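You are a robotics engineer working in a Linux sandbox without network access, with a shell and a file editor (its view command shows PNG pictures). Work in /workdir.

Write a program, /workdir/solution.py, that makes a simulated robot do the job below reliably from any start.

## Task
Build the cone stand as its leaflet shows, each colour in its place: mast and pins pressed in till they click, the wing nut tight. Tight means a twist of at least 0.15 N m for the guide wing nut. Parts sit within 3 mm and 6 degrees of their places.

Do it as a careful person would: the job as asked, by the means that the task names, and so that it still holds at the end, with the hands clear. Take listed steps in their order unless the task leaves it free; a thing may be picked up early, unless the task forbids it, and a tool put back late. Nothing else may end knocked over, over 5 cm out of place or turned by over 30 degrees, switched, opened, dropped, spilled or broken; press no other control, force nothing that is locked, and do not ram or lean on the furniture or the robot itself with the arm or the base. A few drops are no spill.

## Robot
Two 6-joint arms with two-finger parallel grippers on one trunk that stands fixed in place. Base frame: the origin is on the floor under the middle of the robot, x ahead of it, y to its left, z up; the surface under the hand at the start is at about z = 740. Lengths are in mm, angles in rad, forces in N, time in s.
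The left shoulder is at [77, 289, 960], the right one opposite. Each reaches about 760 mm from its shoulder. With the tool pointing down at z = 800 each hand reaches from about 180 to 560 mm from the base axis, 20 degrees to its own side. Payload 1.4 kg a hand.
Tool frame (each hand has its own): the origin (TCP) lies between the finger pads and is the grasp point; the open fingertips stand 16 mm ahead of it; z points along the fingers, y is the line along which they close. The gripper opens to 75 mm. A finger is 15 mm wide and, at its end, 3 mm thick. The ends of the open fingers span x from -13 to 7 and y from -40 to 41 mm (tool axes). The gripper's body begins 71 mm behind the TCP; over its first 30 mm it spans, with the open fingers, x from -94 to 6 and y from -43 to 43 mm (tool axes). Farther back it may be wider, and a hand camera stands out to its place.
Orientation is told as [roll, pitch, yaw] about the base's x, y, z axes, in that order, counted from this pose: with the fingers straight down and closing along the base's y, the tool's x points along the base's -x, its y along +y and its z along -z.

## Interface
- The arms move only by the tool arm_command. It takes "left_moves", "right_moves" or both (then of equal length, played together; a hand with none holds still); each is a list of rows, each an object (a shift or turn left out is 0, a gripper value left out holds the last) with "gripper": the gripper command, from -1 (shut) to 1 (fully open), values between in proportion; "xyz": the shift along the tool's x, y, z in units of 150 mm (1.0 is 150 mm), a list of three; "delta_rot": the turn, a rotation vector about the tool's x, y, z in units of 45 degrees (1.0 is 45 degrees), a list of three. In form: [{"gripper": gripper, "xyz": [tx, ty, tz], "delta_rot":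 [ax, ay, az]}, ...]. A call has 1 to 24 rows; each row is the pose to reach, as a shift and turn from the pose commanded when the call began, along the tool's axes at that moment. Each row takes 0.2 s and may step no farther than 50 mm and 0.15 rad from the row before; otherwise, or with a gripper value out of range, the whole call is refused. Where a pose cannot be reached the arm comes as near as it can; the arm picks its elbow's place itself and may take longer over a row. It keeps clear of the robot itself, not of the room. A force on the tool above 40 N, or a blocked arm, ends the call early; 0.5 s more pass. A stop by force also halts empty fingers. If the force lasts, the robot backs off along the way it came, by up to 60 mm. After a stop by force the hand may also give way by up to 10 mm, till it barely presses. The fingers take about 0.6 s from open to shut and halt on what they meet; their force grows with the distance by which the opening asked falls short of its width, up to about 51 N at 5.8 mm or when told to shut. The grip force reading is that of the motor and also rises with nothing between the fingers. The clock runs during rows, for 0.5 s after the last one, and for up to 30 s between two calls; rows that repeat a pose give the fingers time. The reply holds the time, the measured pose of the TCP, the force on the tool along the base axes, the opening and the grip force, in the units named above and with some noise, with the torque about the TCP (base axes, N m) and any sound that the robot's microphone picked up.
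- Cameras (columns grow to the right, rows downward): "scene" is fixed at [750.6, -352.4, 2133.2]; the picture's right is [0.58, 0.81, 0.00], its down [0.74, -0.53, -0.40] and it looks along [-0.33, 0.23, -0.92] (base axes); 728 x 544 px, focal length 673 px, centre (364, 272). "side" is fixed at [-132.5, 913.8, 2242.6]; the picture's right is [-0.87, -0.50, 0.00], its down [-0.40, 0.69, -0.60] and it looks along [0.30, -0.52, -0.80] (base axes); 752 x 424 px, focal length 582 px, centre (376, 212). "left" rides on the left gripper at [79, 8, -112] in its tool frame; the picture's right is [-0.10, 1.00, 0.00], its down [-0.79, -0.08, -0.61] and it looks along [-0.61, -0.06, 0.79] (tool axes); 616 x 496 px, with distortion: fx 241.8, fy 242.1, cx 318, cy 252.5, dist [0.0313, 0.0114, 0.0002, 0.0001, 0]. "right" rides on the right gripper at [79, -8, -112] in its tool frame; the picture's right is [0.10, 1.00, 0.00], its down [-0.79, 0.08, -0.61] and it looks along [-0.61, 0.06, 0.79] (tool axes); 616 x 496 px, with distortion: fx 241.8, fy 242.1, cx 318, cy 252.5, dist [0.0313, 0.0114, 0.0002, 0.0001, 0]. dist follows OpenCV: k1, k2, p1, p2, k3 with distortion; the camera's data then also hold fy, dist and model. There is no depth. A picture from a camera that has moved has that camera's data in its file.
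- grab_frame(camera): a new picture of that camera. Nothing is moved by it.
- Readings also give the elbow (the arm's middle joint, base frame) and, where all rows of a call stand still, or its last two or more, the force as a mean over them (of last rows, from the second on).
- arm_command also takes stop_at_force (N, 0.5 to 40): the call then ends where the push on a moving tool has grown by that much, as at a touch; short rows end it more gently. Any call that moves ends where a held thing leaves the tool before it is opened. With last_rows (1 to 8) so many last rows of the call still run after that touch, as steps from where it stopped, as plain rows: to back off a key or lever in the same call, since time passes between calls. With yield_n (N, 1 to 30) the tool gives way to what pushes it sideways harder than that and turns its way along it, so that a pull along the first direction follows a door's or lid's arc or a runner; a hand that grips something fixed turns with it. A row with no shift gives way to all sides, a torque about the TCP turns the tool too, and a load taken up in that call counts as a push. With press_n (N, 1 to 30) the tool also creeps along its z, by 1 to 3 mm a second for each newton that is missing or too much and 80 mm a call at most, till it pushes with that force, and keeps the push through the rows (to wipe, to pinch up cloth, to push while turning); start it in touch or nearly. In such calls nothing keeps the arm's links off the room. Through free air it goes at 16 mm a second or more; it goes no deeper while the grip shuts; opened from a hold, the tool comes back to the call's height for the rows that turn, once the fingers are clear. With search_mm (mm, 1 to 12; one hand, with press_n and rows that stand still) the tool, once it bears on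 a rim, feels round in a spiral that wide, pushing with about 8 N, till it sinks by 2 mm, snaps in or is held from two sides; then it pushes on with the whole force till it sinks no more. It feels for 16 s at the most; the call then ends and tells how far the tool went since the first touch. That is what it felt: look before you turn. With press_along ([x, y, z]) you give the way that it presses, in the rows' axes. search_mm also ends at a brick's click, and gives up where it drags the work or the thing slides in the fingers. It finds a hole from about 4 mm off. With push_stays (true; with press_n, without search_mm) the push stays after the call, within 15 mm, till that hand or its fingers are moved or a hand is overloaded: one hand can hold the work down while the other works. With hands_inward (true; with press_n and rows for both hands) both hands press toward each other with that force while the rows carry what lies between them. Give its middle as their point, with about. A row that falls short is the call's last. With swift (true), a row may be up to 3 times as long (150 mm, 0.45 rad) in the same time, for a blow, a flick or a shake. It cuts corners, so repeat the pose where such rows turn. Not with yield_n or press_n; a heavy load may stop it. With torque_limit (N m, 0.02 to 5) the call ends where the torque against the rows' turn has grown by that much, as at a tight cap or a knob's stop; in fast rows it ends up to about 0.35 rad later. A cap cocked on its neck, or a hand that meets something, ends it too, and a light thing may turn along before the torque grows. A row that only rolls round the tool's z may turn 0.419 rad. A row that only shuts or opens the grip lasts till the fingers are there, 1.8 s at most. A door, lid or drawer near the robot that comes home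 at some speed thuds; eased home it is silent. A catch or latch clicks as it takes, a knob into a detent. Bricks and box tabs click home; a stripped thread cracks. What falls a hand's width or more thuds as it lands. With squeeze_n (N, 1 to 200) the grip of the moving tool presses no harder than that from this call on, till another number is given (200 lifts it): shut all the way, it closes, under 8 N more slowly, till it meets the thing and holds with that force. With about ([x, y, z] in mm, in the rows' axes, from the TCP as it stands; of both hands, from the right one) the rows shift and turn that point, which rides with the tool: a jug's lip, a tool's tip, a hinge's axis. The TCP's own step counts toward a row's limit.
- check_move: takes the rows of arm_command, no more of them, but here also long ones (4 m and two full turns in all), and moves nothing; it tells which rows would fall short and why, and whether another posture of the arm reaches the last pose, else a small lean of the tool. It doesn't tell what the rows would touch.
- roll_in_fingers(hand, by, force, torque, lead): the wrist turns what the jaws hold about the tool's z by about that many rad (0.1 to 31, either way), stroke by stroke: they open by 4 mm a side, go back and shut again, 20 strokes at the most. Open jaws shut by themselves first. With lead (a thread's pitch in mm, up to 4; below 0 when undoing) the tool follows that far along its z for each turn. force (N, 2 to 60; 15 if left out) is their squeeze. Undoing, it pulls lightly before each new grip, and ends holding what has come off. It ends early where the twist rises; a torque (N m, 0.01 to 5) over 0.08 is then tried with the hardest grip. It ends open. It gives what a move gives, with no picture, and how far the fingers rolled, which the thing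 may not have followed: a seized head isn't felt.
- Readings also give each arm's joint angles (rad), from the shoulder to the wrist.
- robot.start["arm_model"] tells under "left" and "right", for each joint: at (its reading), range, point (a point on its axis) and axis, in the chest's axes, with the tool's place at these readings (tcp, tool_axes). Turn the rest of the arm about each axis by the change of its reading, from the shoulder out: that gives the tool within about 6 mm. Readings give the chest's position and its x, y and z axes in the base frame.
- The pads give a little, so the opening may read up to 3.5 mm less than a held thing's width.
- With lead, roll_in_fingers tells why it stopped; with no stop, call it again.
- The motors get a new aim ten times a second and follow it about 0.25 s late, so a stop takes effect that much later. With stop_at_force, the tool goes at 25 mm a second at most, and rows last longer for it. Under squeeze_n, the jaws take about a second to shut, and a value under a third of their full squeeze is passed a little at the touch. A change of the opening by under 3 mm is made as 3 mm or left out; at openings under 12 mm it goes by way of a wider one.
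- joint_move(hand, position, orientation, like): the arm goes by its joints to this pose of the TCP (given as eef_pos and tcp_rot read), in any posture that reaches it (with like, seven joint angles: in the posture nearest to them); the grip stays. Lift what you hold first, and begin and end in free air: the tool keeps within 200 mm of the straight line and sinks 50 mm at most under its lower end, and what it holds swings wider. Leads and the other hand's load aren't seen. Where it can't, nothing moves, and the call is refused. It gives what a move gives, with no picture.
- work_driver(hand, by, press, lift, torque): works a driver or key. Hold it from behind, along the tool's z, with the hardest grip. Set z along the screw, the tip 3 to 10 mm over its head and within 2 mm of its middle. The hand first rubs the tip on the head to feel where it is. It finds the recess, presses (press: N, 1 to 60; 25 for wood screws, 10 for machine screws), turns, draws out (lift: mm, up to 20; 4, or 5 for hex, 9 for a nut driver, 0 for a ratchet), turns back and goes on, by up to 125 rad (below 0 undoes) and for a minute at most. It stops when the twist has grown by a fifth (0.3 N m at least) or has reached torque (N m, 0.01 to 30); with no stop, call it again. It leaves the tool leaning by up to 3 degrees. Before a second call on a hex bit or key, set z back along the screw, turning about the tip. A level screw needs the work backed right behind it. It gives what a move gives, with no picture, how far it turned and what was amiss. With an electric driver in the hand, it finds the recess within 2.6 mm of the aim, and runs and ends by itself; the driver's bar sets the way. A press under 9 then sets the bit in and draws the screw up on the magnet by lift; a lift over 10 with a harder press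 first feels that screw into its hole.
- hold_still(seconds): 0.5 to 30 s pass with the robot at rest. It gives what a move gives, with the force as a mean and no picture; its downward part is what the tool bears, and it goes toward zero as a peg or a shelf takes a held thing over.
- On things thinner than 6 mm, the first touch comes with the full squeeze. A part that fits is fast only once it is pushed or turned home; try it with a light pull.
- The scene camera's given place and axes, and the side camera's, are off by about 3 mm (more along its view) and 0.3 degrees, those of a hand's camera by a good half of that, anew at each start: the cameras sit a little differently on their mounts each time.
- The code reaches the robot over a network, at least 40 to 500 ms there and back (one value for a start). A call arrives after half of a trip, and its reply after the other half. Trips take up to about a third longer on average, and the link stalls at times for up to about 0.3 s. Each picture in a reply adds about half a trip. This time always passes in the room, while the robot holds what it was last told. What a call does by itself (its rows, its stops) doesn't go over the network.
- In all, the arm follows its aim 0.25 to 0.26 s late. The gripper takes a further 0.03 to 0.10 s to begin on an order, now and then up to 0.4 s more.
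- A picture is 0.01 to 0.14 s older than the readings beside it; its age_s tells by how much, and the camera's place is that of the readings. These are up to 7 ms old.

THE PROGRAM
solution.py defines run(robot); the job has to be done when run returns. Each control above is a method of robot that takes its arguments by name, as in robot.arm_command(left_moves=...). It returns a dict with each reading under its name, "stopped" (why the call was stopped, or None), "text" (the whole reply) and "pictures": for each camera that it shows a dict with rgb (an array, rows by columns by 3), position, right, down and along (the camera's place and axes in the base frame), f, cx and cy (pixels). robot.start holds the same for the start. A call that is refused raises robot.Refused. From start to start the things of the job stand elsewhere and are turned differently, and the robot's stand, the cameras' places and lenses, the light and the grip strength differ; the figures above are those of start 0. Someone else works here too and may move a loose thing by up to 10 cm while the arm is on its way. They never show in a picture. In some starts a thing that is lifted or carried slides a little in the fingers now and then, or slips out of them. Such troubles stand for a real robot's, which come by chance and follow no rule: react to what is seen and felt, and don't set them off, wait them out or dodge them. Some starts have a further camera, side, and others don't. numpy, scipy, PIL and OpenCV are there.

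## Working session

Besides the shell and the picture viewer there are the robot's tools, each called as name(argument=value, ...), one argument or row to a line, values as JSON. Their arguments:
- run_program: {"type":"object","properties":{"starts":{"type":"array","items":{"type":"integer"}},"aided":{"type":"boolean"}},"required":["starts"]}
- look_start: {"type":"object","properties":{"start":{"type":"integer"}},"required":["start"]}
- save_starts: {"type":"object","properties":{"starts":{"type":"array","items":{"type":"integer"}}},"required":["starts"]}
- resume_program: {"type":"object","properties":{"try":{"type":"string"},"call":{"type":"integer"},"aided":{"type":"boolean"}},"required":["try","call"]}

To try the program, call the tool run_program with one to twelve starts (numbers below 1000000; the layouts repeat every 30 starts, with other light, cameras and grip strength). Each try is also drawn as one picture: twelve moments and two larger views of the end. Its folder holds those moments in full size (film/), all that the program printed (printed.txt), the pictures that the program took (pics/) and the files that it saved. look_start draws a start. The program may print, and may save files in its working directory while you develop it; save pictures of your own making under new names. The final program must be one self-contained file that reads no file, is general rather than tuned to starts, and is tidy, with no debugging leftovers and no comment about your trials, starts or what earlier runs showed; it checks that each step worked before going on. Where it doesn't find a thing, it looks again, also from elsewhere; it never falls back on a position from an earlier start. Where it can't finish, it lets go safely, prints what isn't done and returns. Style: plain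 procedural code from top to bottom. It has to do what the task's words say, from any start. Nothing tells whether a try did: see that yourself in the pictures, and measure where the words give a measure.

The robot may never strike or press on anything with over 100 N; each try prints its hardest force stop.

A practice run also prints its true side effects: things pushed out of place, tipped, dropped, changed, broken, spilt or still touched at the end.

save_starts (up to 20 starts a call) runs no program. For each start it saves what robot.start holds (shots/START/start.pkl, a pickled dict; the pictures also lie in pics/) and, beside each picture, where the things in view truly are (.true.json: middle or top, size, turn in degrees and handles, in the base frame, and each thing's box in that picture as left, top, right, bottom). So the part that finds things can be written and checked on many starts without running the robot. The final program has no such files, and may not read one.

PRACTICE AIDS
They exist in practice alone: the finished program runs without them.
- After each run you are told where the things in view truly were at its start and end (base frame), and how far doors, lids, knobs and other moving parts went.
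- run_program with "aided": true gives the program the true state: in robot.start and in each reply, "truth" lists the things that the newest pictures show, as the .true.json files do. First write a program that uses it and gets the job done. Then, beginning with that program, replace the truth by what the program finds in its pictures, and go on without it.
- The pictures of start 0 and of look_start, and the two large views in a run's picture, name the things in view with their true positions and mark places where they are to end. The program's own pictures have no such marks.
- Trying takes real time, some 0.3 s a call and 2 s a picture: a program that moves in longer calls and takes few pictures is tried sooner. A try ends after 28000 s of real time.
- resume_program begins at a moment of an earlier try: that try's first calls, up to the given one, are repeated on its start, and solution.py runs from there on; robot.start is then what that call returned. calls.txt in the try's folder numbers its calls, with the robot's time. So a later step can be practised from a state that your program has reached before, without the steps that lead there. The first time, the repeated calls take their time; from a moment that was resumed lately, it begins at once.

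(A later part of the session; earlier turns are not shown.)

```bash
cd /workdir && cat src/e_survey.py; cat dev/w.py; cat dev/mk.py; cat dev/rp.py; cat dev/sub.py; cat dev/par.sh
```

```text
# ---------------------------------------------------------------- finding everything

FAN = np.arange(-12, 13, 3) * DEG
ENOUGH = {'table': -1, 'leaflet': -1, 'rack': 0.25, 'nut': 0.35, 'dish': 0.6, 'white': 0.55, 'base': 0.65}
LOOSE = ('holder',) * 3 + ('dish',) * 3 + CONE_COLOURS + ('collar',)


def middle_of(thing):
    return apply(pose(thing), thing.model.middle[None])[0]


def level_axes(thing):
    """The base's axes at the thing's middle, counted in the thing's frame."""
    return inverse(pose(thing)) @ shift(*middle_of(thing))


def find(thing, pictures, centre, radius, **options):
    """Searches for the thing and, if it is seen well enough, takes its pose into the filter."""
    thing.local = None
    guesses = search(thing, pictures, np.array(centre, float), radius, **options)
    guesses = [guess for guess in guesses if guess[0] > max(ENOUGH.get(thing.kind, 0.5), guesses[0][0] - 0.1)]

    def quality(guess):
        put_seen(thing, *guess[1:], pictures[-1].camera)
        return fit(pictures[-1:], [thing], trial=True).get(thing, (0.5, 0))[0]

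    rated = [(guess, quality(guess)) for guess in guesses]
    rated = [(guess[0] + 0.5 * fits, guess) for guess, fits in rated if fits > 0.4 or thing.model.deck]
    thing.local, thing.misses = None, 0
    if rated:
        put_seen(thing, *max(rated, key=lambda entry: entry[0])[1][1:], pictures[-1].camera)
        fit(pictures[-1:], [thing])
    return bool(rated)


def find_missing(pictures):
    """Searches the pictures for everything whose place is not known."""
    middle = pose(world.base)[:3, 3]
    for thing in world.things:
        if thing.local is None and thing.kind in ('board', 'rack'):
            find(thing, pictures, middle + ((-60, -290, 0) if thing.kind == 'board' else (-160, 0, 0)), 100, yaws=FAN)
            if thing.local is not None and thing.kind == 'board':
                stock_board(thing)
        elif thing.local is None and thing.kind in LOOSE + ('mast', 'guide'):
            find(thing, pictures, middle + (60, -20, 0), (330, 480), rests=thing.model.rests[:1])


def put_on_perch(thing):
    """Takes the thing to be on the peg, or in the seat, where it was left."""
    put(thing, thing.perch.local, doubt((1.2, 1.2, 0.5), 0.7), thing.perch.parent)
    attach(thing, None)


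def stock_board(board):
    """Pins, pads and washer have their places on the board."""
    for kind, x, spread, z in (('pin', 135, 68, 22), ('pad', -30, 72, 17), ('washer', -110, 0, 17)):
        for y in {-spread, 0, spread}:
            thing = add_thing(kind)
            thing.perch = Record(parent=board, local=shift(x, y, z))
            put_on_perch(thing)


def first_look():
    """Finds what a picture from above shows."""
    world.base = add_thing('base')
    for _ in range(4):
        pictures = photograph('scene')
        if find(world.base, pictures, (500, 0), (170, 230), yaws=FAN):
            break
    else:
        raise Trouble('the base is not to be seen')
    middle = pose(world.base)[:3, 3]
    table = add_thing('table')
    find(table, pictures, middle + (165, -215, 0), 48, yaws=[0.0])
    add_thing('neighbours', np.eye(4), parent=table)
    find(add_thing('leaflet'), pictures, middle + (250, 0, 0), (70, 90), yaws=FAN)
    for kind in ('board', 'rack', 'mast', 'guide', 'nut') + LOOSE:
        add_thing(kind)
    find_missing(pictures)


def relocate(fixture):
    """Moves the base, board or rack, with what stands on it, to where a picture from above shows it clearly better."""
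    scene, now = photograph('scene'), pose(fixture)
    guesses = search(fixture, scene, middle_of(fixture), 110, yaws=np.arctan2(now[Y, X], now[X, X]) + 2 * FAN)
    fixture.misses = 0
    log('RELOCATE', fixture.kind, guesses[0][0], match(scene, fixture.model, now[None]))
    if guesses[0][0] > match(scene, fixture.model, now[None])[0] + 0.1:
        put_seen(fixture, *guesses[0][1:], scene[0].camera)
        fit(scene, [fixture])
        for thing in known():
            if thing.perch and thing.perch.parent is fixture:
                put_on_perch(thing)


def review(pictures):
    """Fits the pictures, and counts how often in a row a thing has not shown where it should. Returns what was seen."""
    verdicts = fit(pictures)
    for thing, (quality, amount) in verdicts.items():
        if amount < 15 or thing.kind == 'finger' or thing.parent is not None:
            continue
        thing.misses = thing.misses + 1 if quality < 0.4 else 0
        if quality < 0.55:
            loosen(thing, doubt((1, 1, 0), (0, 0, 50 / thing.model.radius)), level_axes(thing))
        if thing.model.deck and thing.misses > 1:
            relocate(thing)
    return {thing for thing, (quality, amount) in verdicts.items() if quality > 0.45 and amount > 8}


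def look_from_near(point, distance, unlike=(), steep=1.0):
    """Like look_at, with the nearer hand or else with the other one."""
    for hand in sorted(SIDE, key=lambda hand: -SIDE[hand] * point[Y]):
        make_way(world.arms[hand])
        picture = look_at(world.arms[hand], point, distance, unlike, steep)
        if picture:
            return picture
    return None


def look_closely(thing, unlike=()):
    """Fits the thing's pose to a close picture from aslant. Returns that picture if the thing shows well in it."""
    picture = look_from_near(middle_of(thing), max(135, 2 * thing.model.radius), unlike, steep=0.8)
    if not picture:
        return None
    fit([picture], [other for other in known() if other is not thing])
    home_in(thing, [picture], doubt(1.2, min(8, 200 / thing.model.radius)), shift(*thing.model.middle))
    quality, amount = fit([picture], [thing]).get(thing, (0, 0))
    return picture if quality > 0.5 and amount > 35 else None


def examine(thing, point, radius):
    """Searches for a small thing from close above. A second picture, from the side, confirms it and tells how it leans."""
    thing.local = None
    above = look_from_near(point, max(150, 2 * thing.model.radius + 15, 2.2 * radius))
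    if above:
        review([above])
    if above and find(thing, [above], point, radius, seeds=10):
        loosen(thing, doubt(0.5, min(5, 120 / thing.model.radius)), shift(*thing.model.middle))
        if look_closely(thing, [above.direction]):
            return True
    thing.local = None
    return False


def hunt(thing, everywhere):
    """Finds a lost thing: on its perch, at the likeliest spots in a picture from above, or else by going over the table."""
    log('HUNT', thing.kind)
    if thing.local is not None:
        thing.last_seen = middle_of(thing)
    thing.misses = 0
    if thing.perch:
        put_on_perch(thing)
        picture = look_closely(thing)
        if picture and look_closely(thing, [picture.direction]):
            return True
    thing.local = None
    for arm in world.arms.values():
        fold(arm, PARKED[0])
    scene = photograph('scene')
    review(scene)
    middle = pose(world.base)[:3, 3]
    centre, radius = (middle + (0, -260, 0), (330, 260)) if thing.last_seen is None else (thing.last_seen, 160)
    spots = []
    for _, T, _ in search(thing, scene, centre, radius, rests=thing.model.rests[:2], seeds=25):
        spot = apply(T, thing.model.middle[None])[0]
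        if len(spots) < 3 and all(np.linalg.norm(spot - other) > 60 for other in spots):
            spots.append(spot)
    sweep = np.array([(x, y, TABLE) for x in range(240, 700, 150) for y in range(-525, 530, 150)])
    sweep = sweep[on_table(sweep)]
    sweep = sweep[np.argsort(np.linalg.norm(sweep - centre, axis=1))][:None if everywhere else 1]
    found = any(examine(thing, *where) for where in [(spot, 35) for spot in spots] + [(spot, 90) for spot in sweep])
    thing.perch = None if found else thing.perch
    return found


def match_ends(mast, pictures):
    """The mast's sides tell neither where it ends nor which way it points, so its ends are matched. Returns the change."""
    changes = np.vstack([way @ shift(z=np.arange(-70, 71)) for way in (UPRIGHT, shift(z=MAST_LENGTH) @ UPSIDE_DOWN)])
    for picture in pictures:
        mark_taken(picture, ())
    scores = match(pictures, MODELS['mast ends'], pose(mast) @ changes)
    log('ENDS', *['%.2f@%d' % (s.max(), s.argmax() - 70) for s in scores.reshape(2, -1)])
    attach(mast, None, changes[scores.argmax()])
    loosen(mast, doubt((0, 0, 1), 0))
    return changes[scores.argmax()]


def check_mast(mast):
    """Looks at both ends of the mast from close by, till they are where they are thought to be."""
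    for _ in range(3):
        pictures = []
        for end in apply(pose(mast), np.outer((-8, MAST_LENGTH + 8), (0, 0, 1))):
            picture = look_from_near(end, 160)
            if picture:
                review([picture])
                pictures.append(picture)
        if not pictures or abs(match_ends(mast, pictures)[Z, 3]) < 5:
            return


def take_stock(kind):
    """Finds again whatever is no longer where it was. Returns the parts of this kind that are at hand."""
    review(photograph('scene'))
    for thing in world.things:
        if thing.misses > 1 and not thing.built:
            hunt(thing, everywhere=False)
    parts = [thing for thing in world.things if thing.kind == kind and not thing.built]
    if all(part.local is None for part in parts) and not any(hunt(part, everywhere=True) for part in parts[:1]):
        raise Trouble(f'no {kind} is to be seen')
    if kind == 'mast':
        check_mast(parts[0])
    return [part for part in parts if part.local is not None]


def survey():
    """Folds the arms away, finds the things from above and lets each hand's camera learn its arm's errors."""
    for arm in world.arms.values():
        start = true_joints(arm, arm.q)
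        folded = np.r_[start[0], PARKED[1:]]
        play(arm, np.vstack([between(arm, start, folded, 36, 0.11), between(arm, folded, PARKED, 36, 0.11)]))
    first_look()
    middle = pose(world.base)[:3, 3]
    for hand, arm in world.arms.items():
        make_way(arm)
        directions = []
        for offset, distance in (((-20, 130, 0), 360), ((60, 240, 0), 280), ((-120, 100, 0), 260)):
            picture = look_at(arm, middle + np.array(offset) * (1, SIDE[hand], 1), distance, directions)
            if picture:
                directions.append(picture.direction)
                review([picture])
                find_missing([picture])
    for thing in world.things:
        if thing.local is None and thing.kind in LOOSE + ('mast', 'guide'):
            thing.misses = 2


# ================================================================ development wrapper
import pickle, io, zlib, base64, time, traceback, os
np.set_printoptions(precision=2, suppress=True, linewidth=200)
class _P(pickle.Pickler):
    def persistent_id(s, o):
        if o is Record: return 'Record'
        if o is world.robot: return 'robot'
        if isinstance(o, Record):
            for k, m in MODELS.items():
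                if o is m: return 'M' + k
    def reducer_override(s, o):
        return (Record, (), o.__dict__) if isinstance(o, Record) else NotImplemented
class _U(pickle.Unpickler):
    def persistent_load(s, i): return Record if i == 'Record' else s.robot if i == 'robot' else MODELS[i[1:]]
def dump_world():
    b = io.BytesIO(); _P(b).dump(world.__dict__); return zlib.compress(b.getvalue(), 1)
def load_world(data, robot):
    u = _U(io.BytesIO(zlib.decompress(data))); u.robot = robot; world.__dict__.clear(); world.__dict__.update(u.load())
DEV = Record(n=0, lines=[], tape=[], shots=True, truth=None, t0=time.process_time(), last=None, w0=time.time())
def log(*a): DEV.lines.append(f'[{DEV.n}] ' + ' '.join(str(x) for x in a))
def checkpoint(name=''):
    open(f'ck_{DEV.n:04d}.bin', 'wb').write(dump_world()); log('CHECKPOINT', name, 'cpu %.0f wall %.0f' % (time.process_time() - DEV.t0, time.time() - DEV.w0)); flush()
def flush():
    open('log.txt', 'w').write('\n'.join(DEV.lines) + '\n')
class Spy:
    def __init__(s, r): s.r, s.start, s.Refused = r, r.start, r.Refused
    def __getattr__(s, name):
        def call(**k):
            DEV.n += 1
            try: rep = getattr(s.r, name)(**k)
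            except s.Refused as e:
                log('REFUSED', name, e); DEV.tape.append((name, k, str(e))); raise
            DEV.truth = rep.get('truth', DEV.truth)
            DEV.tape.append((name, k, {a: ({c: {**p, 'rgb': cv2.imencode('.png', p['rgb'], [cv2.IMWRITE_PNG_COMPRESSION, 1])[1]} for c, p in v.items()} if a == 'pictures' else v) for a, v in rep.items()}))
            if name != 'grab_frame' and 'left_eef_pos' in rep:
                DEV.last = rep
                for h in SIDE:
                    if h + '_moves' in k or k.get('hand') == h:
                        extra = [l for l in rep['text'].split('\n') if not l.startswith(('left', 'right', 'chest', 't:'))]
                        log('   ', h[0], len(k.get(h + '_moves', ())), {a: (np.round(v, 2).tolist() if a != 'hand' else v) for a, v in k.items() if not a.endswith('_moves')} or '', 't', rep['t'], rep[h + '_eef_pos'], 'F', rep[h + '_ft_force'], 'M', rep[h + '_moment'], 'w', rep[h + '_width'], rep[h + '_finger_force'], *extra)
            return rep
        return call
_fit = fit
def fit(pictures, things=None, trial=False):
    v = _fit(pictures, things, trial)
    if trial: return v
    if DEV.shots:
        for p in pictures:
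            cv2.imwrite(f'o{DEV.n:04d}_{p.name}.jpg', drawn(p, 1.5), [cv2.IMWRITE_JPEG_QUALITY, 85])
    log('  fit', '+'.join(p.name for p in pictures), ' '.join(f'{t.kind[:4]}:{q:.2f}/{a:.0f}' for t, (q, a) in v.items() if t.kind != 'finger' and (q < 0.55 or things is not None or t is getattr(world, 'work', None))))
    return v
def dev_main(robot, body, saved=None):
    spy = Spy(robot)
    try:
        if saved:
            DEV.n = saved[0]; load_world(base64.b64decode(saved[1]), spy)
        body(spy)
    except Exception:
        tb = traceback.format_exc(); print(tb[-700:]); log(tb)
    try: checkpoint('end')
    except Exception: flush()
    pickle.dump((robot.start, saved, DEV.tape), open('tape.pkl', 'wb'))
def list_things():
    for t in world.things: log(t.kind, None if t.local is None else show(pose(t)), sig(t, world.base) if t.local is not None else '')
"""mk.py experiment.py [checkpoint.bin] -> solution.py"""
import sys,glob,base64,re
src=''.join(open(f).read() for f in sorted(glob.glob('/workdir/src/[a-z]_*.py')))
src=src.replace('\ndef run(robot)','\ndef real_run(robot)')
out=src+'\n\n'+open('/workdir/dev/draw.py').read()+open('/workdir/dev/w.py').read()+'\n'+open(sys.argv[1]).read()
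saved=None
if len(sys.argv)>2: saved=(int(re.search(r'ck_(\d+)',sys.argv[2]).group(1)),base64.b64encode(open(sys.argv[2],'rb').read()).decode())
out+=f'\nSAVED={saved!r}\n'+"def run(robot): dev_main(robot, body, SAVED) if robot.start['t']>1 or 'gather' not in globals() else dev_main(robot, gather)\n"
open('/workdir/solution.py','w').write(out); compile(out,'s','exec')
"""offline: load sources + wrapper; ck(path) restores a checkpoint; Tape replays a run"""
import sys,glob,os,pickle
g=sys.modules['__main__'].__dict__
for f in sorted(glob.glob('/workdir/src/[a-z]_*.py'))+['/workdir/dev/draw.py','/workdir/dev/w.py']:
    exec(compile(open(f).read(),f,'exec'),g)
exec('''
class Refused(Exception): pass
class Done(BaseException): pass
def untape(rep):
    if isinstance(rep,str): raise Refused(rep)
    return {**rep,'pictures':{c:{**p,'rgb':cv2.imdecode(p['rgb'],1)} for c,p in rep.get('pictures',{}).items()}}
class Tape:
    Refused=Refused
    def __init__(s,run,at=None):
        s.start,s.saved,s.tape=pickle.load(open(run+'/tape.pkl','rb')); s.first=s.saved[0] if s.saved else 0; s.i=0 if at is None else at-s.first
    def reply(s,n): return untape(s.tape[n-1-s.first][2])
    def picture(s,n):
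        (name,data),=s.reply(n)['pictures'].items(); return develop(name,data)
    def __getattr__(s,name):
        def call(**k):
            if s.i>=len(s.tape) or s.tape[s.i][0]!=name: print('tape ends/diverges at',s.i+s.first+1,name); raise Done
            s.i+=1; return untape(s.tape[s.i-1][2])
        return call
def ck(path):
    run=os.path.dirname(path); n=int(path[-8:-4]); t=Tape(run,n); DEV.n=n; load_world(open(path,'rb').read(),Spy(t)); os.makedirs('/tmp/rp',exist_ok=True); os.chdir('/tmp/rp'); return t
def out(): print('\\n'.join(l[:230] for l in DEV.lines)); DEV.lines.clear()
''',g)
def sub(p,*pairs):
    p='/workdir/src/'+[f for f in __import__('os').listdir('/workdir/src') if f.startswith(p)][0] if len(p)==1 else p
    s=open(p).read()
    for a,b in zip(pairs[::2],pairs[1::2]):
        assert s.count(a)==1,(p,a,s.count(a)); s=s.replace(a,b)
    open(p,'w').write(s)
#!/bin/bash
# par.sh script file... : two at a time
s=$1; shift; export OMP_NUM_THREADS=1; printf '%s\n' "$@" | xargs -P2 -n1 python3 $s 2>&1 | cut -c1-600
```

```bash
cd /workdir && sed -i "s/'TH'\[h.grip>18\]/'TH'[int(h.grip>18)]/" /tmp/p.py && (timeout 550 dev/par.sh /tmp/p.py $(head -8 worlds/list) 2>&1 | tail -20)
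```

```text
029_start3 [ 474. -102.] STIR right [1.2 0.3] [30. 30.  0.] 1s rT50 lT70 lT50 lT50 lT50 lT50 rT30 rT30 rT30 rT30 rT30 rT40
029_start2 [577. -38.] STIR right [0.55 0.11] [ 45.  40. 300.] 1s rH60 lT80 rH60 lT50 lT50 lT50 rT70 rT60 rT50 rT50 rT50 lH80
029_start6 [618.  85.] STIR left [0.45 0.2 ] [345.  50.   0.] 1s lH60 lH50 lH60 rH80 lT50 lT50 lT60 lT70 rT80 lH50 lH50 lH50
029_start7 [537. -43.] STIR right [0.84 0.2 ] [30. 40.  0.] 1s rH50 lT80 rH50 lT50 lT50 lT50 rT60 rT50 rT40 rT40 rT50 rT50
029_start9 [536.  21.] STIR left [0.84 0.11] [330.  40.   0.] 1s rT60 rH60 rH50 lT50 lT50 lT50 lT50 rT60 rT50 rT50 rT50 rT50
029_start10 [ 579. -128.] STIR right [0.84 0.21] [15. 40.  0.] 1s rH50 rH50 rH40 rH40 rH50 rT60 rT50 rT50 rT40 rT50 rT50 rT50
029_start22 [632. -38.] STIR right [0.35 0.2 ] [30. 55.  0.] 1s rH70 rH70 rH60 rH80 rH50 lT80! lT80 rT70 rT60 rT50 lH80! lH80
029_start25 [487.  16.] STIR left [1.2  0.09] [330.  30.   0.] 1s rT50 lT70 lT50 lT40 lT40 lT40 lT40 rT50 rT40 rT40 rT40 rT50
```

```bash
cd /workdir && cat src/c_vision.py | head -420
```

```text
# ---------------------------------------------------------------- the filter: arms, cameras and things

ARM_GUESS = np.array([[0, 0, 0, 0, 0, 0], [0, 0.1, 0.05, 0.4, 0.7, 0], [0.15, 0.06, 0.04, 0.03, 0.08, 0.04], [0] * 6]) * DEG
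ARM_DOUBT = np.array([[0.8, 1, 1, 2, 2, 2], [0.001, 0.1, 0.15, 0.3, 0.5, 0.3], [0.06] * 6, [0.05, 0.05, 0.06, 0.08, 0.08, 0.08]]) * DEG
PLAY = ARM_GUESS[2]


def doubt(along, about):
    """Six standard deviations from mm and degrees."""
    return np.r_[np.broadcast_to(along, 3), np.broadcast_to(about, 3) * DEG]


def reserve(sigmas):
    count = len(world.cov)
    world.cov = np.pad(world.cov, (0, len(sigmas)))
    world.cov[count:, count:] = np.diag(np.square(sigmas))
    return slice(count, count + len(sigmas))


def add_frame(local, sigmas, parent=None, **fields):
    frame = Record(local=local, parent=parent, slot=reserve(sigmas), **fields)
    world.frames.append(frame)
    return frame


def add_thing(kind, local=None, sigmas=np.zeros(6), parent=None):
    """Something with a shape. It has no pose till it is found."""
    thing = add_frame(local, sigmas, parent, kind=kind, model=MODELS[kind], built=False, last_seen=None, perch=None, misses=0)
    world.things.append(thing)
    return thing


def known(*kinds):
    return [thing for thing in world.things if thing.local is not None and (thing.kind in kinds or not kinds)]


def put(thing, local, sigmas, parent=None):
    """Forgets what was known of the thing's pose and starts anew."""
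    thing.local, thing.parent = local, parent
    world.cov[thing.slot], world.cov[:, thing.slot] = 0, 0
    loosen(thing, sigmas)


def loosen(thing, sigmas, about=np.eye(4)):
    """Adds doubt to the thing's pose, in the axes of a frame that sits at about in it."""
    spread = carry_over(inverse(about)) * sigmas
    world.cov[thing.slot, thing.slot] += spread @ spread.T


def error_terms(arm, q):
    """What each row of an arm's errors is multiplied by: offset, sag, play, the rest."""
    return np.stack([1 + 0 * q, weight_torques(arm.hand, q), -arm.slack + 0 * q, 1 + 0 * q], -2)


def true_joints(arm, q):
    return q + np.sum(error_terms(arm, q) * arm.errors, -2)


def readings_for(arm, joints):
    """What the joints read when they truly stand at these angles."""
    q = 2 * joints - true_joints(arm, joints)
    return q + joints - true_joints(arm, q)


def true_links(arm, joints):
    return links(arm.hand, joints, arm.shoulder.local)


def joints_at(arm, T):
    """The true joint angles that put the tool at T."""
    return solve_joints(arm.hand, inverse(arm.shoulder.local) @ T @ inverse(arm.tool.local))


def pose(frame):
    if frame is None:
        return np.eye(4)
    if frame in world.arms.values():
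        return true_links(frame, true_joints(frame, frame.q))[6]
    return pose(frame.parent) @ frame.local


def sway(frame):
    """How the frame moves, in its own axes, with each unknown of the filter."""
    if frame is None:
        return np.zeros((6, len(world.cov)))
    if frame in world.arms.values():
        local = inverse(frame.shoulder.local) @ pose(frame)
        out = carry_over(local) @ sway(frame.shoulder)
        J = np.kron(np.eye(2), local[:3, :3].T) @ jacobian(frame.hand, true_joints(frame, frame.q))
        out[:, frame.slot] = np.hstack([J * term for term in error_terms(frame, frame.q)])
        return out
    out = carry_over(frame.local) @ sway(frame.parent)
    out[:, frame.slot] += np.eye(6)
    return out


def correct(change):
    for arm in world.arms.values():
        arm.errors = arm.errors + change[arm.slot].reshape(4, 6)
    for frame in world.frames:
        if frame.local is not None:
            frame.local = frame.local @ step_pose(change[frame.slot])


def tie(thing, rows):
    """Makes the error of the thing's pose the one that these rows give."""
    world.cov[thing.slot] = rows @ world.cov
    world.cov[:, thing.slot] = world.cov @ rows.T


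def attach(thing, parent, alike=np.eye(4)):
    """From now on the thing moves with that parent. Its own axes may be turned by a turn that leaves it alike."""
    local = inverse(pose(parent)) @ pose(thing) @ alike
    tie(thing, carry_over(alike) @ sway(thing) - carry_over(local) @ sway(parent))
    thing.local, thing.parent = local, parent


def assume(thing, other, local, sigmas, about=np.eye(4)):
    """Takes in that the thing sits at local in the other frame, as far as these doubts go in the axes at about."""
    now = inverse(pose(other)) @ pose(thing)
    rows = carry_over(about) @ (sway(thing) - carry_over(now) @ sway(other))
    gain = world.cov @ rows.T @ np.linalg.inv(rows @ world.cov @ rows.T + np.diag(np.square(sigmas)))
    correct(gain @ pose_step(inverse(now @ about) @ local @ about))
    world.cov -= gain @ rows @ world.cov
    world.cov = (world.cov + world.cov.T) / 2


def put_seen(thing, T, sigmas, camera):
    """Like put, for a thing that this camera saw lying on the table: it shares the camera's error."""
    ray = T[:3, 3] - pose(camera)[:3, 3]
    level = np.diag([1.0, 1, 1, 0, 0, 1])
    level[:3, Z] -= ray / ray[Z]
    to_base = np.kron(np.eye(2), T[:3, :3])
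    thing.local, thing.parent = T, None
    tie(thing, to_base.T @ level @ to_base @ carry_over(inverse(pose(camera)) @ T) @ sway(camera))
    loosen(thing, sigmas)


def note_joints(arm, q):
    """Takes in a reading of the joints. What is known of the arm's lesser errors fades as it moves."""
    moved_by = q - arm.q
    arm.slack = np.clip(arm.slack + moved_by / PLAY, -1, 1)
    kept = np.exp(-np.linalg.norm(moved_by) / 0.6 - np.minimum(abs(moved_by) / (0.5 * DEG), 1) * 0.1)
    rest = slice(arm.slot.stop - 6, arm.slot.stop)
    arm.errors[3] *= kept
    world.cov[rest] *= kept[:, None]
    world.cov[:, rest] *= kept
    world.cov[rest, rest] += np.diag((1 - kept ** 2) * ARM_DOUBT[3] ** 2)
    arm.q, arm.lead = q, arm.lead - moved_by


def note(reply):
    """Takes in the readings of a reply."""
    for hand, arm in world.arms.items():
        T = shift(*np.subtract(reply[hand + '_eef_pos'], SHOULDER[hand]))
        T[:3, :3] = Rotation.from_euler('xyz', reply[hand + '_tcp_rot']).as_matrix() @ turn(Y, np.pi)[:3, :3]
        q = solve_joints(hand, T)
        note_joints(arm, np.delete(reply[hand + '_joint angles'], 2) if np.isnan(q).any() else q)
        arm.opening = float(reply[hand + '_width'])
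        arm.force = np.array(reply[hand + '_ft_force'], float)
        arm.moment = np.array(reply[hand + '_moment'], float)
        for side, tip in zip((1, -1), arm.fingers):
            tip.local = shift(y=side * arm.opening / 2) @ np.diag([1.0, side, 1, 1])
    return reply


def given_pose(data):
    u, _, v = np.linalg.svd(np.array([data['right'], data['down'], data['along']]).T)
    T = shift(*data['position'])
    T[:3, :3] = u @ v
    return T


def set_up(robot):
    world.__dict__.update(robot=robot, cov=np.zeros((0, 0)), frames=[], things=[], arms={}, cameras={},
                          random=np.random.default_rng(0), variety=0.0, clicks=0)
    for hand in SIDE:
        arm = Record(hand=hand, q=np.delete(robot.start[hand + '_joint angles'], 2), slack=np.zeros(6),
                     lead=np.zeros(6), errors=ARM_GUESS.copy(), slot=reserve(ARM_DOUBT.ravel()), load=None,
                     grip_point=np.zeros(3))
        arm.shoulder = add_frame(shift(*SHOULDER[hand]), doubt(6.0, 0.7))
        arm.tool = add_frame(np.eye(4), doubt(2.5, 0.8), arm)
        arm.fingers = [Record(model=MODELS['finger'], kind='finger') for _ in range(2)]
        world.arms[hand] = arm
    note(robot.start)
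    for name, data in robot.start['pictures'].items():
        if name in SIDE:
            arm = world.arms[name]
            mount = inverse(true_links(arm, arm.q)[6]) @ given_pose(data)
            world.cameras[name] = add_frame(mount, doubt(1.2, 0.15), arm.tool, gain=None, mount=mount)
        else:
            world.cameras[name] = add_frame(given_pose(data), doubt(3.0, 0.25), gain=None)
    add_thing('trunk', np.eye(4))


# ---------------------------------------------------------------- pictures

TABLE_RGB = np.array([92.0, 108.0, 133.0])
COLOURS = {  # mean and spread of log(red / green), log(blue / green) and log brightness
    'table': ((-0.15, 0.2, 4.68), (0.03, 0.04, 0.35)),
    'base': ((-0.065, -0.02, 4.8), (0.03, 0.04, 0.45)),
    'wood': ((0.16, -0.28, 4.7), (0.045, 0.08, 0.4)),
    'cream': ((-0.01, -0.08, 5.2), (0.03, 0.045, 0.35)),
    'paper': ((-0.02, 0.02, 5.1), (0.03, 0.04, 0.4)),
    'red': ((1.0, 0.09, 4.33), (0.25, 0.12, 0.5)),
    'green': ((-0.6, -0.32, 4.5), (0.17, 0.1, 0.5)),
    'gold': ((0.25, -0.72, 4.45), (0.08, 0.2, 0.5)),
    'blue': ((-0.27, 0.53, 4.15), (0.1, 0.11, 0.5)),
    'white': ((-0.04, 0.03, 4.9), (0.03, 0.035, 0.45)),
    'black': ((-0.04, 0.08, 3.8), (0.06, 0.09, 0.3)),
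    'brass': ((0.22, -0.7, 4.3), (0.08, 0.18, 0.7)),
}


def project(picture, points):
    """Pixels of points given in the camera's frame."""
    lens = picture.lens
    flat = points[..., :2] / np.maximum(points[..., 2:], 1)
    square = np.minimum(np.sum(flat * flat, -1, keepdims=True), 4)
    return flat * (1 + lens.k[0] * square + lens.k[1] * square ** 2) * lens.f + lens.centre


def read_at(image, pixels):
    columns = np.clip(pixels[..., 0] + 0.5, 0, image.shape[1] - 1).astype(int)
    return image[np.clip(pixels[..., 1] + 0.5, 0, image.shape[0] - 1).astype(int), columns]


def in_sight(picture, points, pixels):
    """Inside the picture and not behind the robot."""
    return (points[..., Z] > 25) & (points[..., Z] < read_at(picture.depth, pixels))


def hidden_by(thing, eyes, points, shrink):
    """Which lines of sight pass through the thing."""
    T = inverse(pose(thing))
    eyes, rays = apply(T, eyes + 0 * points), (points - eyes) @ T[:3, :3].T
    shape = thing.model
    nearest = np.clip(np.sum(rays * (shape.middle - eyes), 1) / np.sum(rays * rays, 1), 0, 1)
    close = np.linalg.norm(eyes + rays * nearest[:, None] - shape.middle, axis=1) < shape.radius
    toward = rays[close] @ shape.planes[:, :3].T
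    meets = (shape.planes[:, 3] - shrink - eyes[close] @ shape.planes[:, :3].T) / np.where(abs(toward) < 1e-9, 1e-9, toward)
    enters = np.maximum.reduceat(np.where(toward < 0, meets, 0), shape.firsts, 1)
    leaves = np.minimum.reduceat(np.where(toward > -1e-9, meets, 1), shape.firsts, 1)
    close[close] = (np.maximum(enters, 0) < np.minimum(leaves, 1)).any(1)
    return close


def robot_balls(arm):
    frames = true_links(arm, true_joints(arm, arm.q))
    balls = hand_balls(arm.hand, arm.opening)
    centres, radii = arm_balls(frames)
    return np.vstack([apply(pose(arm.tool), balls[:, :3]), centres]), np.r_[balls[:, 3], radii]


def robot_depth(picture):
    """For each pixel, the depth from which on the robot hides things. The border counts as hidden."""
    depth = np.full(picture.rgb.shape[:2], np.inf, np.float32)
    centres, radii = (np.concatenate(part) for part in zip(*map(robot_balls, world.arms.values())))
    centres = apply(inverse(picture.pose), centres)
    for i in np.argsort(-centres[:, Z]):
        x, y, z = centres[i]
        if z > radii[i] + 12 and np.hypot(x, y) < 1.7 * z + radii[i]:
            size = (radii[i] + 1.0) * picture.lens.f[0] * np.linalg.norm(centres[i]) / z ** 2 + 1
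            cv2.circle(depth, [int(v) for v in project(picture, centres[i]).round()], int(size + 0.5), z - radii[i], -1)
    depth[:4], depth[-4:], depth[:, :4], depth[:, -4:] = 0, 0, 0, 0
    return depth


def tints(rgb):
    logs = np.log(rgb + 8)
    return np.stack([logs[..., 0] - logs[..., 1], logs[..., 2] - logs[..., 1], logs.mean(-1)], -1)


def balance(picture):
    """Gains that give the table top, the commonest colour on the table's plane, its usual look."""
    camera = picture.camera
    tables = known('table')
    x, y = np.meshgrid(np.linspace(-1, 1, 36), np.linspace(-1, 1, 36))
    grid = np.c_[x.ravel(), y.ravel(), 0 * x.ravel()]
    spots = apply(pose(tables[0]), grid * (400, 410, 0) + (415, -425, 0)) if tables else grid * (320, 380, 0) + (540, -30, TABLE)
    seen = apply(inverse(picture.pose), spots)
    pixels = project(picture, seen)
    free = in_sight(picture, seen, pixels)
    for thing in known():
        free[free] = ~hidden_by(thing, picture.pose[:3, 3], spots[free] + (0, 0, 1), -6 * (thing.kind != 'table'))
    if free.sum() < 30:
        return camera.gain if camera.gain is not None else np.ones(3)
    colours = read_at(cv2.blur(picture.rgb, (3, 3)), pixels[free])
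    scaled = tints(colours) / (0.035, 0.045, 0.35)
    alike = np.linalg.norm(scaled[:, None] - scaled, axis=2) < 1
    camera.gain = TABLE_RGB / np.maximum(np.median(colours[alike[alike.sum(1).argmax()]], 0), 5)
    return camera.gain


def develop(name, data):
    lens = Record(f=np.array([data['f'], data.get('fy', data['f'])]), centre=np.array([data['cx'], data['cy']]),
                  k=data.get('dist', (0, 0)))
    camera = world.cameras[name]
    if name in SIDE:
        q = solve_joints(name, inverse(shift(*SHOULDER[name])) @ given_pose(data) @ inverse(camera.mount))
        if abs(q - world.arms[name].q).max() > 0.8 * DEG:
            note_joints(world.arms[name], q)
    picture = Record(name=name, camera=camera, lens=lens, pose=pose(camera), rgb=data['rgb'].astype(np.float32), maps={})
    picture.depth = robot_depth(picture)
    picture.rgb *= balance(picture).astype(np.float32)
    picture.tints = tints(cv2.GaussianBlur(picture.rgb, (0, 0), 0.6))
    return picture


def photograph(*names):
    return [develop(name, world.robot.grab_frame(camera=name)['pictures'][name]) for name in names]


def oddness(picture):
    """Bare metal has no colour of its own: it is what stands out from the floor round it."""
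    half = int(np.clip(30 * picture.lens.f[0] / (picture.pose[Z, 3] - TABLE), 5, 45))
    floor = tints(cv2.medianBlur(np.clip(picture.rgb, 0, 255).astype(np.uint8), 2 * half + 1).astype(np.float32))
    change = (picture.tints - floor) / np.float32((0.07, 0.09, 0.25))
    contrast = np.sum(np.square(change), -1)
    shaded = np.maximum(likeness(picture, 'wood'), 0.8 * likeness(picture, 'table')) * np.clip(2 - change[..., 2], 0.4, 1)
    coloured = np.max([likeness(picture, 'red'), likeness(picture, 'green'), 0.8 * shaded], 0)
    return contrast ** 2 / (1 + contrast ** 2) * (1 - coloured)


def likeness(picture, colour, blur=0):
    """For each pixel, from 0 to 1, how well it has that colour."""
    if (colour, blur) not in picture.maps:
        if blur:
            alike = cv2.GaussianBlur(likeness(picture, colour), (0, 0), blur)
        elif colour.startswith('not '):
            alike = 1 - likeness(picture, colour[4:])
        elif colour == 'chrome':
            alike = likeness(picture, 'steel')
        elif colour == 'steel':
            alike = oddness(picture)
        else:
            mean, spread = np.array(COLOURS[colour], np.float32)
            alike = 1 / (1 + (np.sum(np.square((picture.tints - mean) / spread), -1) / 6) ** 3)
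        picture.maps[colour, blur] = alike
    return picture.maps[colour, blur]


def grain(picture, blur=0):
    """Edges as vectors of twice their angle, of length 1 on a clear edge."""
    if blur not in picture.maps:
        if blur:
            picture.maps[blur] = cv2.GaussianBlur(grain(picture), (0, 0), blur) * np.float32(np.hypot(1, 0.9 * blur))
        else:
            gx, gy = (cv2.Scharr(picture.rgb, -1, dx, 1 - dx) / 32 for dx in (1, 0))
            peak = cv2.dilate(np.sum(gx * gx + gy * gy, -1), np.ones((3, 3))) + 60
            picture.maps[blur] = np.dstack([np.sum(gx * gx - gy * gy, -1), np.sum(2 * gx * gy, -1)]) / peak[..., None]
    return picture.maps[blur]


def outline(shape, eye, stride=1):
    """Edge samples (point, step) for one or many places of the eye, and which of them face it."""
    edges = shape.edges[::stride]
    sight = unit(eye[..., None, :] - edges[:, :3])
    samples = [np.broadcast_to(edges[:, :6] * (1, 1, 1, stride, stride, stride), eye.shape[:-1] + (len(edges), 6))]
    facing = [np.maximum(np.sum(sight * edges[:, 6:9], -1), np.sum(sight * edges[:, 9:], -1)) > 0.12]
    for z0, r0, z1, r1 in shape.cones:
        count = int(np.clip((z1 - z0) / 1.5 / stride, 2, 40))
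        u = (np.arange(count) + 0.5) / count
        cosine = (r0 + (r1 - r0) * (eye[..., Z] - z0) / (z1 - z0)) / np.maximum(np.hypot(eye[..., X], eye[..., Y]), 1e-6)
        for side in (1, -1):
            angle = np.arctan2(eye[..., Y], eye[..., X]) + side * np.arccos(np.clip(cosine, -1, 1))
            out = np.stack([np.cos(angle), np.sin(angle), 0 * angle], -1)[..., None, :]
            foot, rise = r0 * out + (0, 0, z0), (r1 - r0) * out + (0, 0, z1 - z0)
            samples.append(np.concatenate([foot + u[:, None] * rise, rise / count + 0 * u[:, None]], -1))
            facing.append(np.repeat((abs(cosine) < 0.98)[..., None], count, -1))
    return np.concatenate(samples, -2), np.concatenate(facing, -1)


def in_lots(function, poses):
    """Keeps the arrays small."""
    return np.concatenate([function(lot) for lot in np.array_split(poses, 1 + len(poses) // 300)])


def colour_match(picture, shape, poses, blur=0, most=60):
    """For each pose, from -1 to 1, whether the shape's faces have their colours. Chrome that mirrors the floor looks like it."""
    views = inverse(picture.pose) @ poses
    eyes = inverse(views)[:, None, :3, 3]
    total, weight = 0, 1e-6
    for colour, spots in shape.paint.items():
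        spots = spots[::1 + len(spots) // most]
        sight = unit(eyes - spots[:, :3])
        facing = np.sum(sight * spots[:, 3:], -1)
        rising = np.sum((2 * facing[..., None] * spots[:, 3:] - sight) * poses[:, None, Z, :3], -1)
        facing = np.clip(facing, 0, 0.6) * (np.clip(0.5 + 3 * rising, -0.3, 1) if colour == 'chrome' else 1)
        points = apply(views, spots[:, :3])
        pixels = project(picture, points)
        counts = facing * in_sight(picture, points, pixels) * ~read_at(picture.taken, pixels)
        total = total + np.sum(counts * (2 * read_at(likeness(picture, colour, blur), pixels) - 1), 1)
        weight = weight + abs(facing).sum(1)
    return total / weight


def edge_match(picture, shape, poses, blur=0):
    """For each pose, up to 1, whether the shape's edges are there."""
    views = inverse(picture.pose) @ poses
    samples, facing = outline(shape, inverse(views)[:, :3, 3], 1 + len(shape.edges) // 160)
    points = apply(views, samples[..., :3])
    pixels = project(picture, points)
    along = project(picture, apply(views, samples[..., :3] + samples[..., 3:])) - pixels
    length = np.linalg.norm(along, axis=-1) + 1e-6
    edge = read_at(grain(picture, blur), pixels)
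    agrees = (edge[..., 0] * (along[..., 1] ** 2 - along[..., 0] ** 2) - 2 * edge[..., 1] * along[..., 0] * along[..., 1])
    weight = facing * np.sqrt(length)
    counts = weight * in_sight(picture, points, pixels) * ~read_at(picture.taken, pixels)
    return np.sum(counts * np.clip(agrees / length ** 2, -0.3, 1), 1) / (weight.sum(1) + 1e-6)


def mark_taken(picture, things):
    """Marks the pixels that these things account for. A deck stays free but for its edges."""
    taken = np.zeros(picture.depth.shape, np.uint8)
    for thing in things:
        view = inverse(picture.pose) @ pose(thing)
        if thing.model.deck:
```

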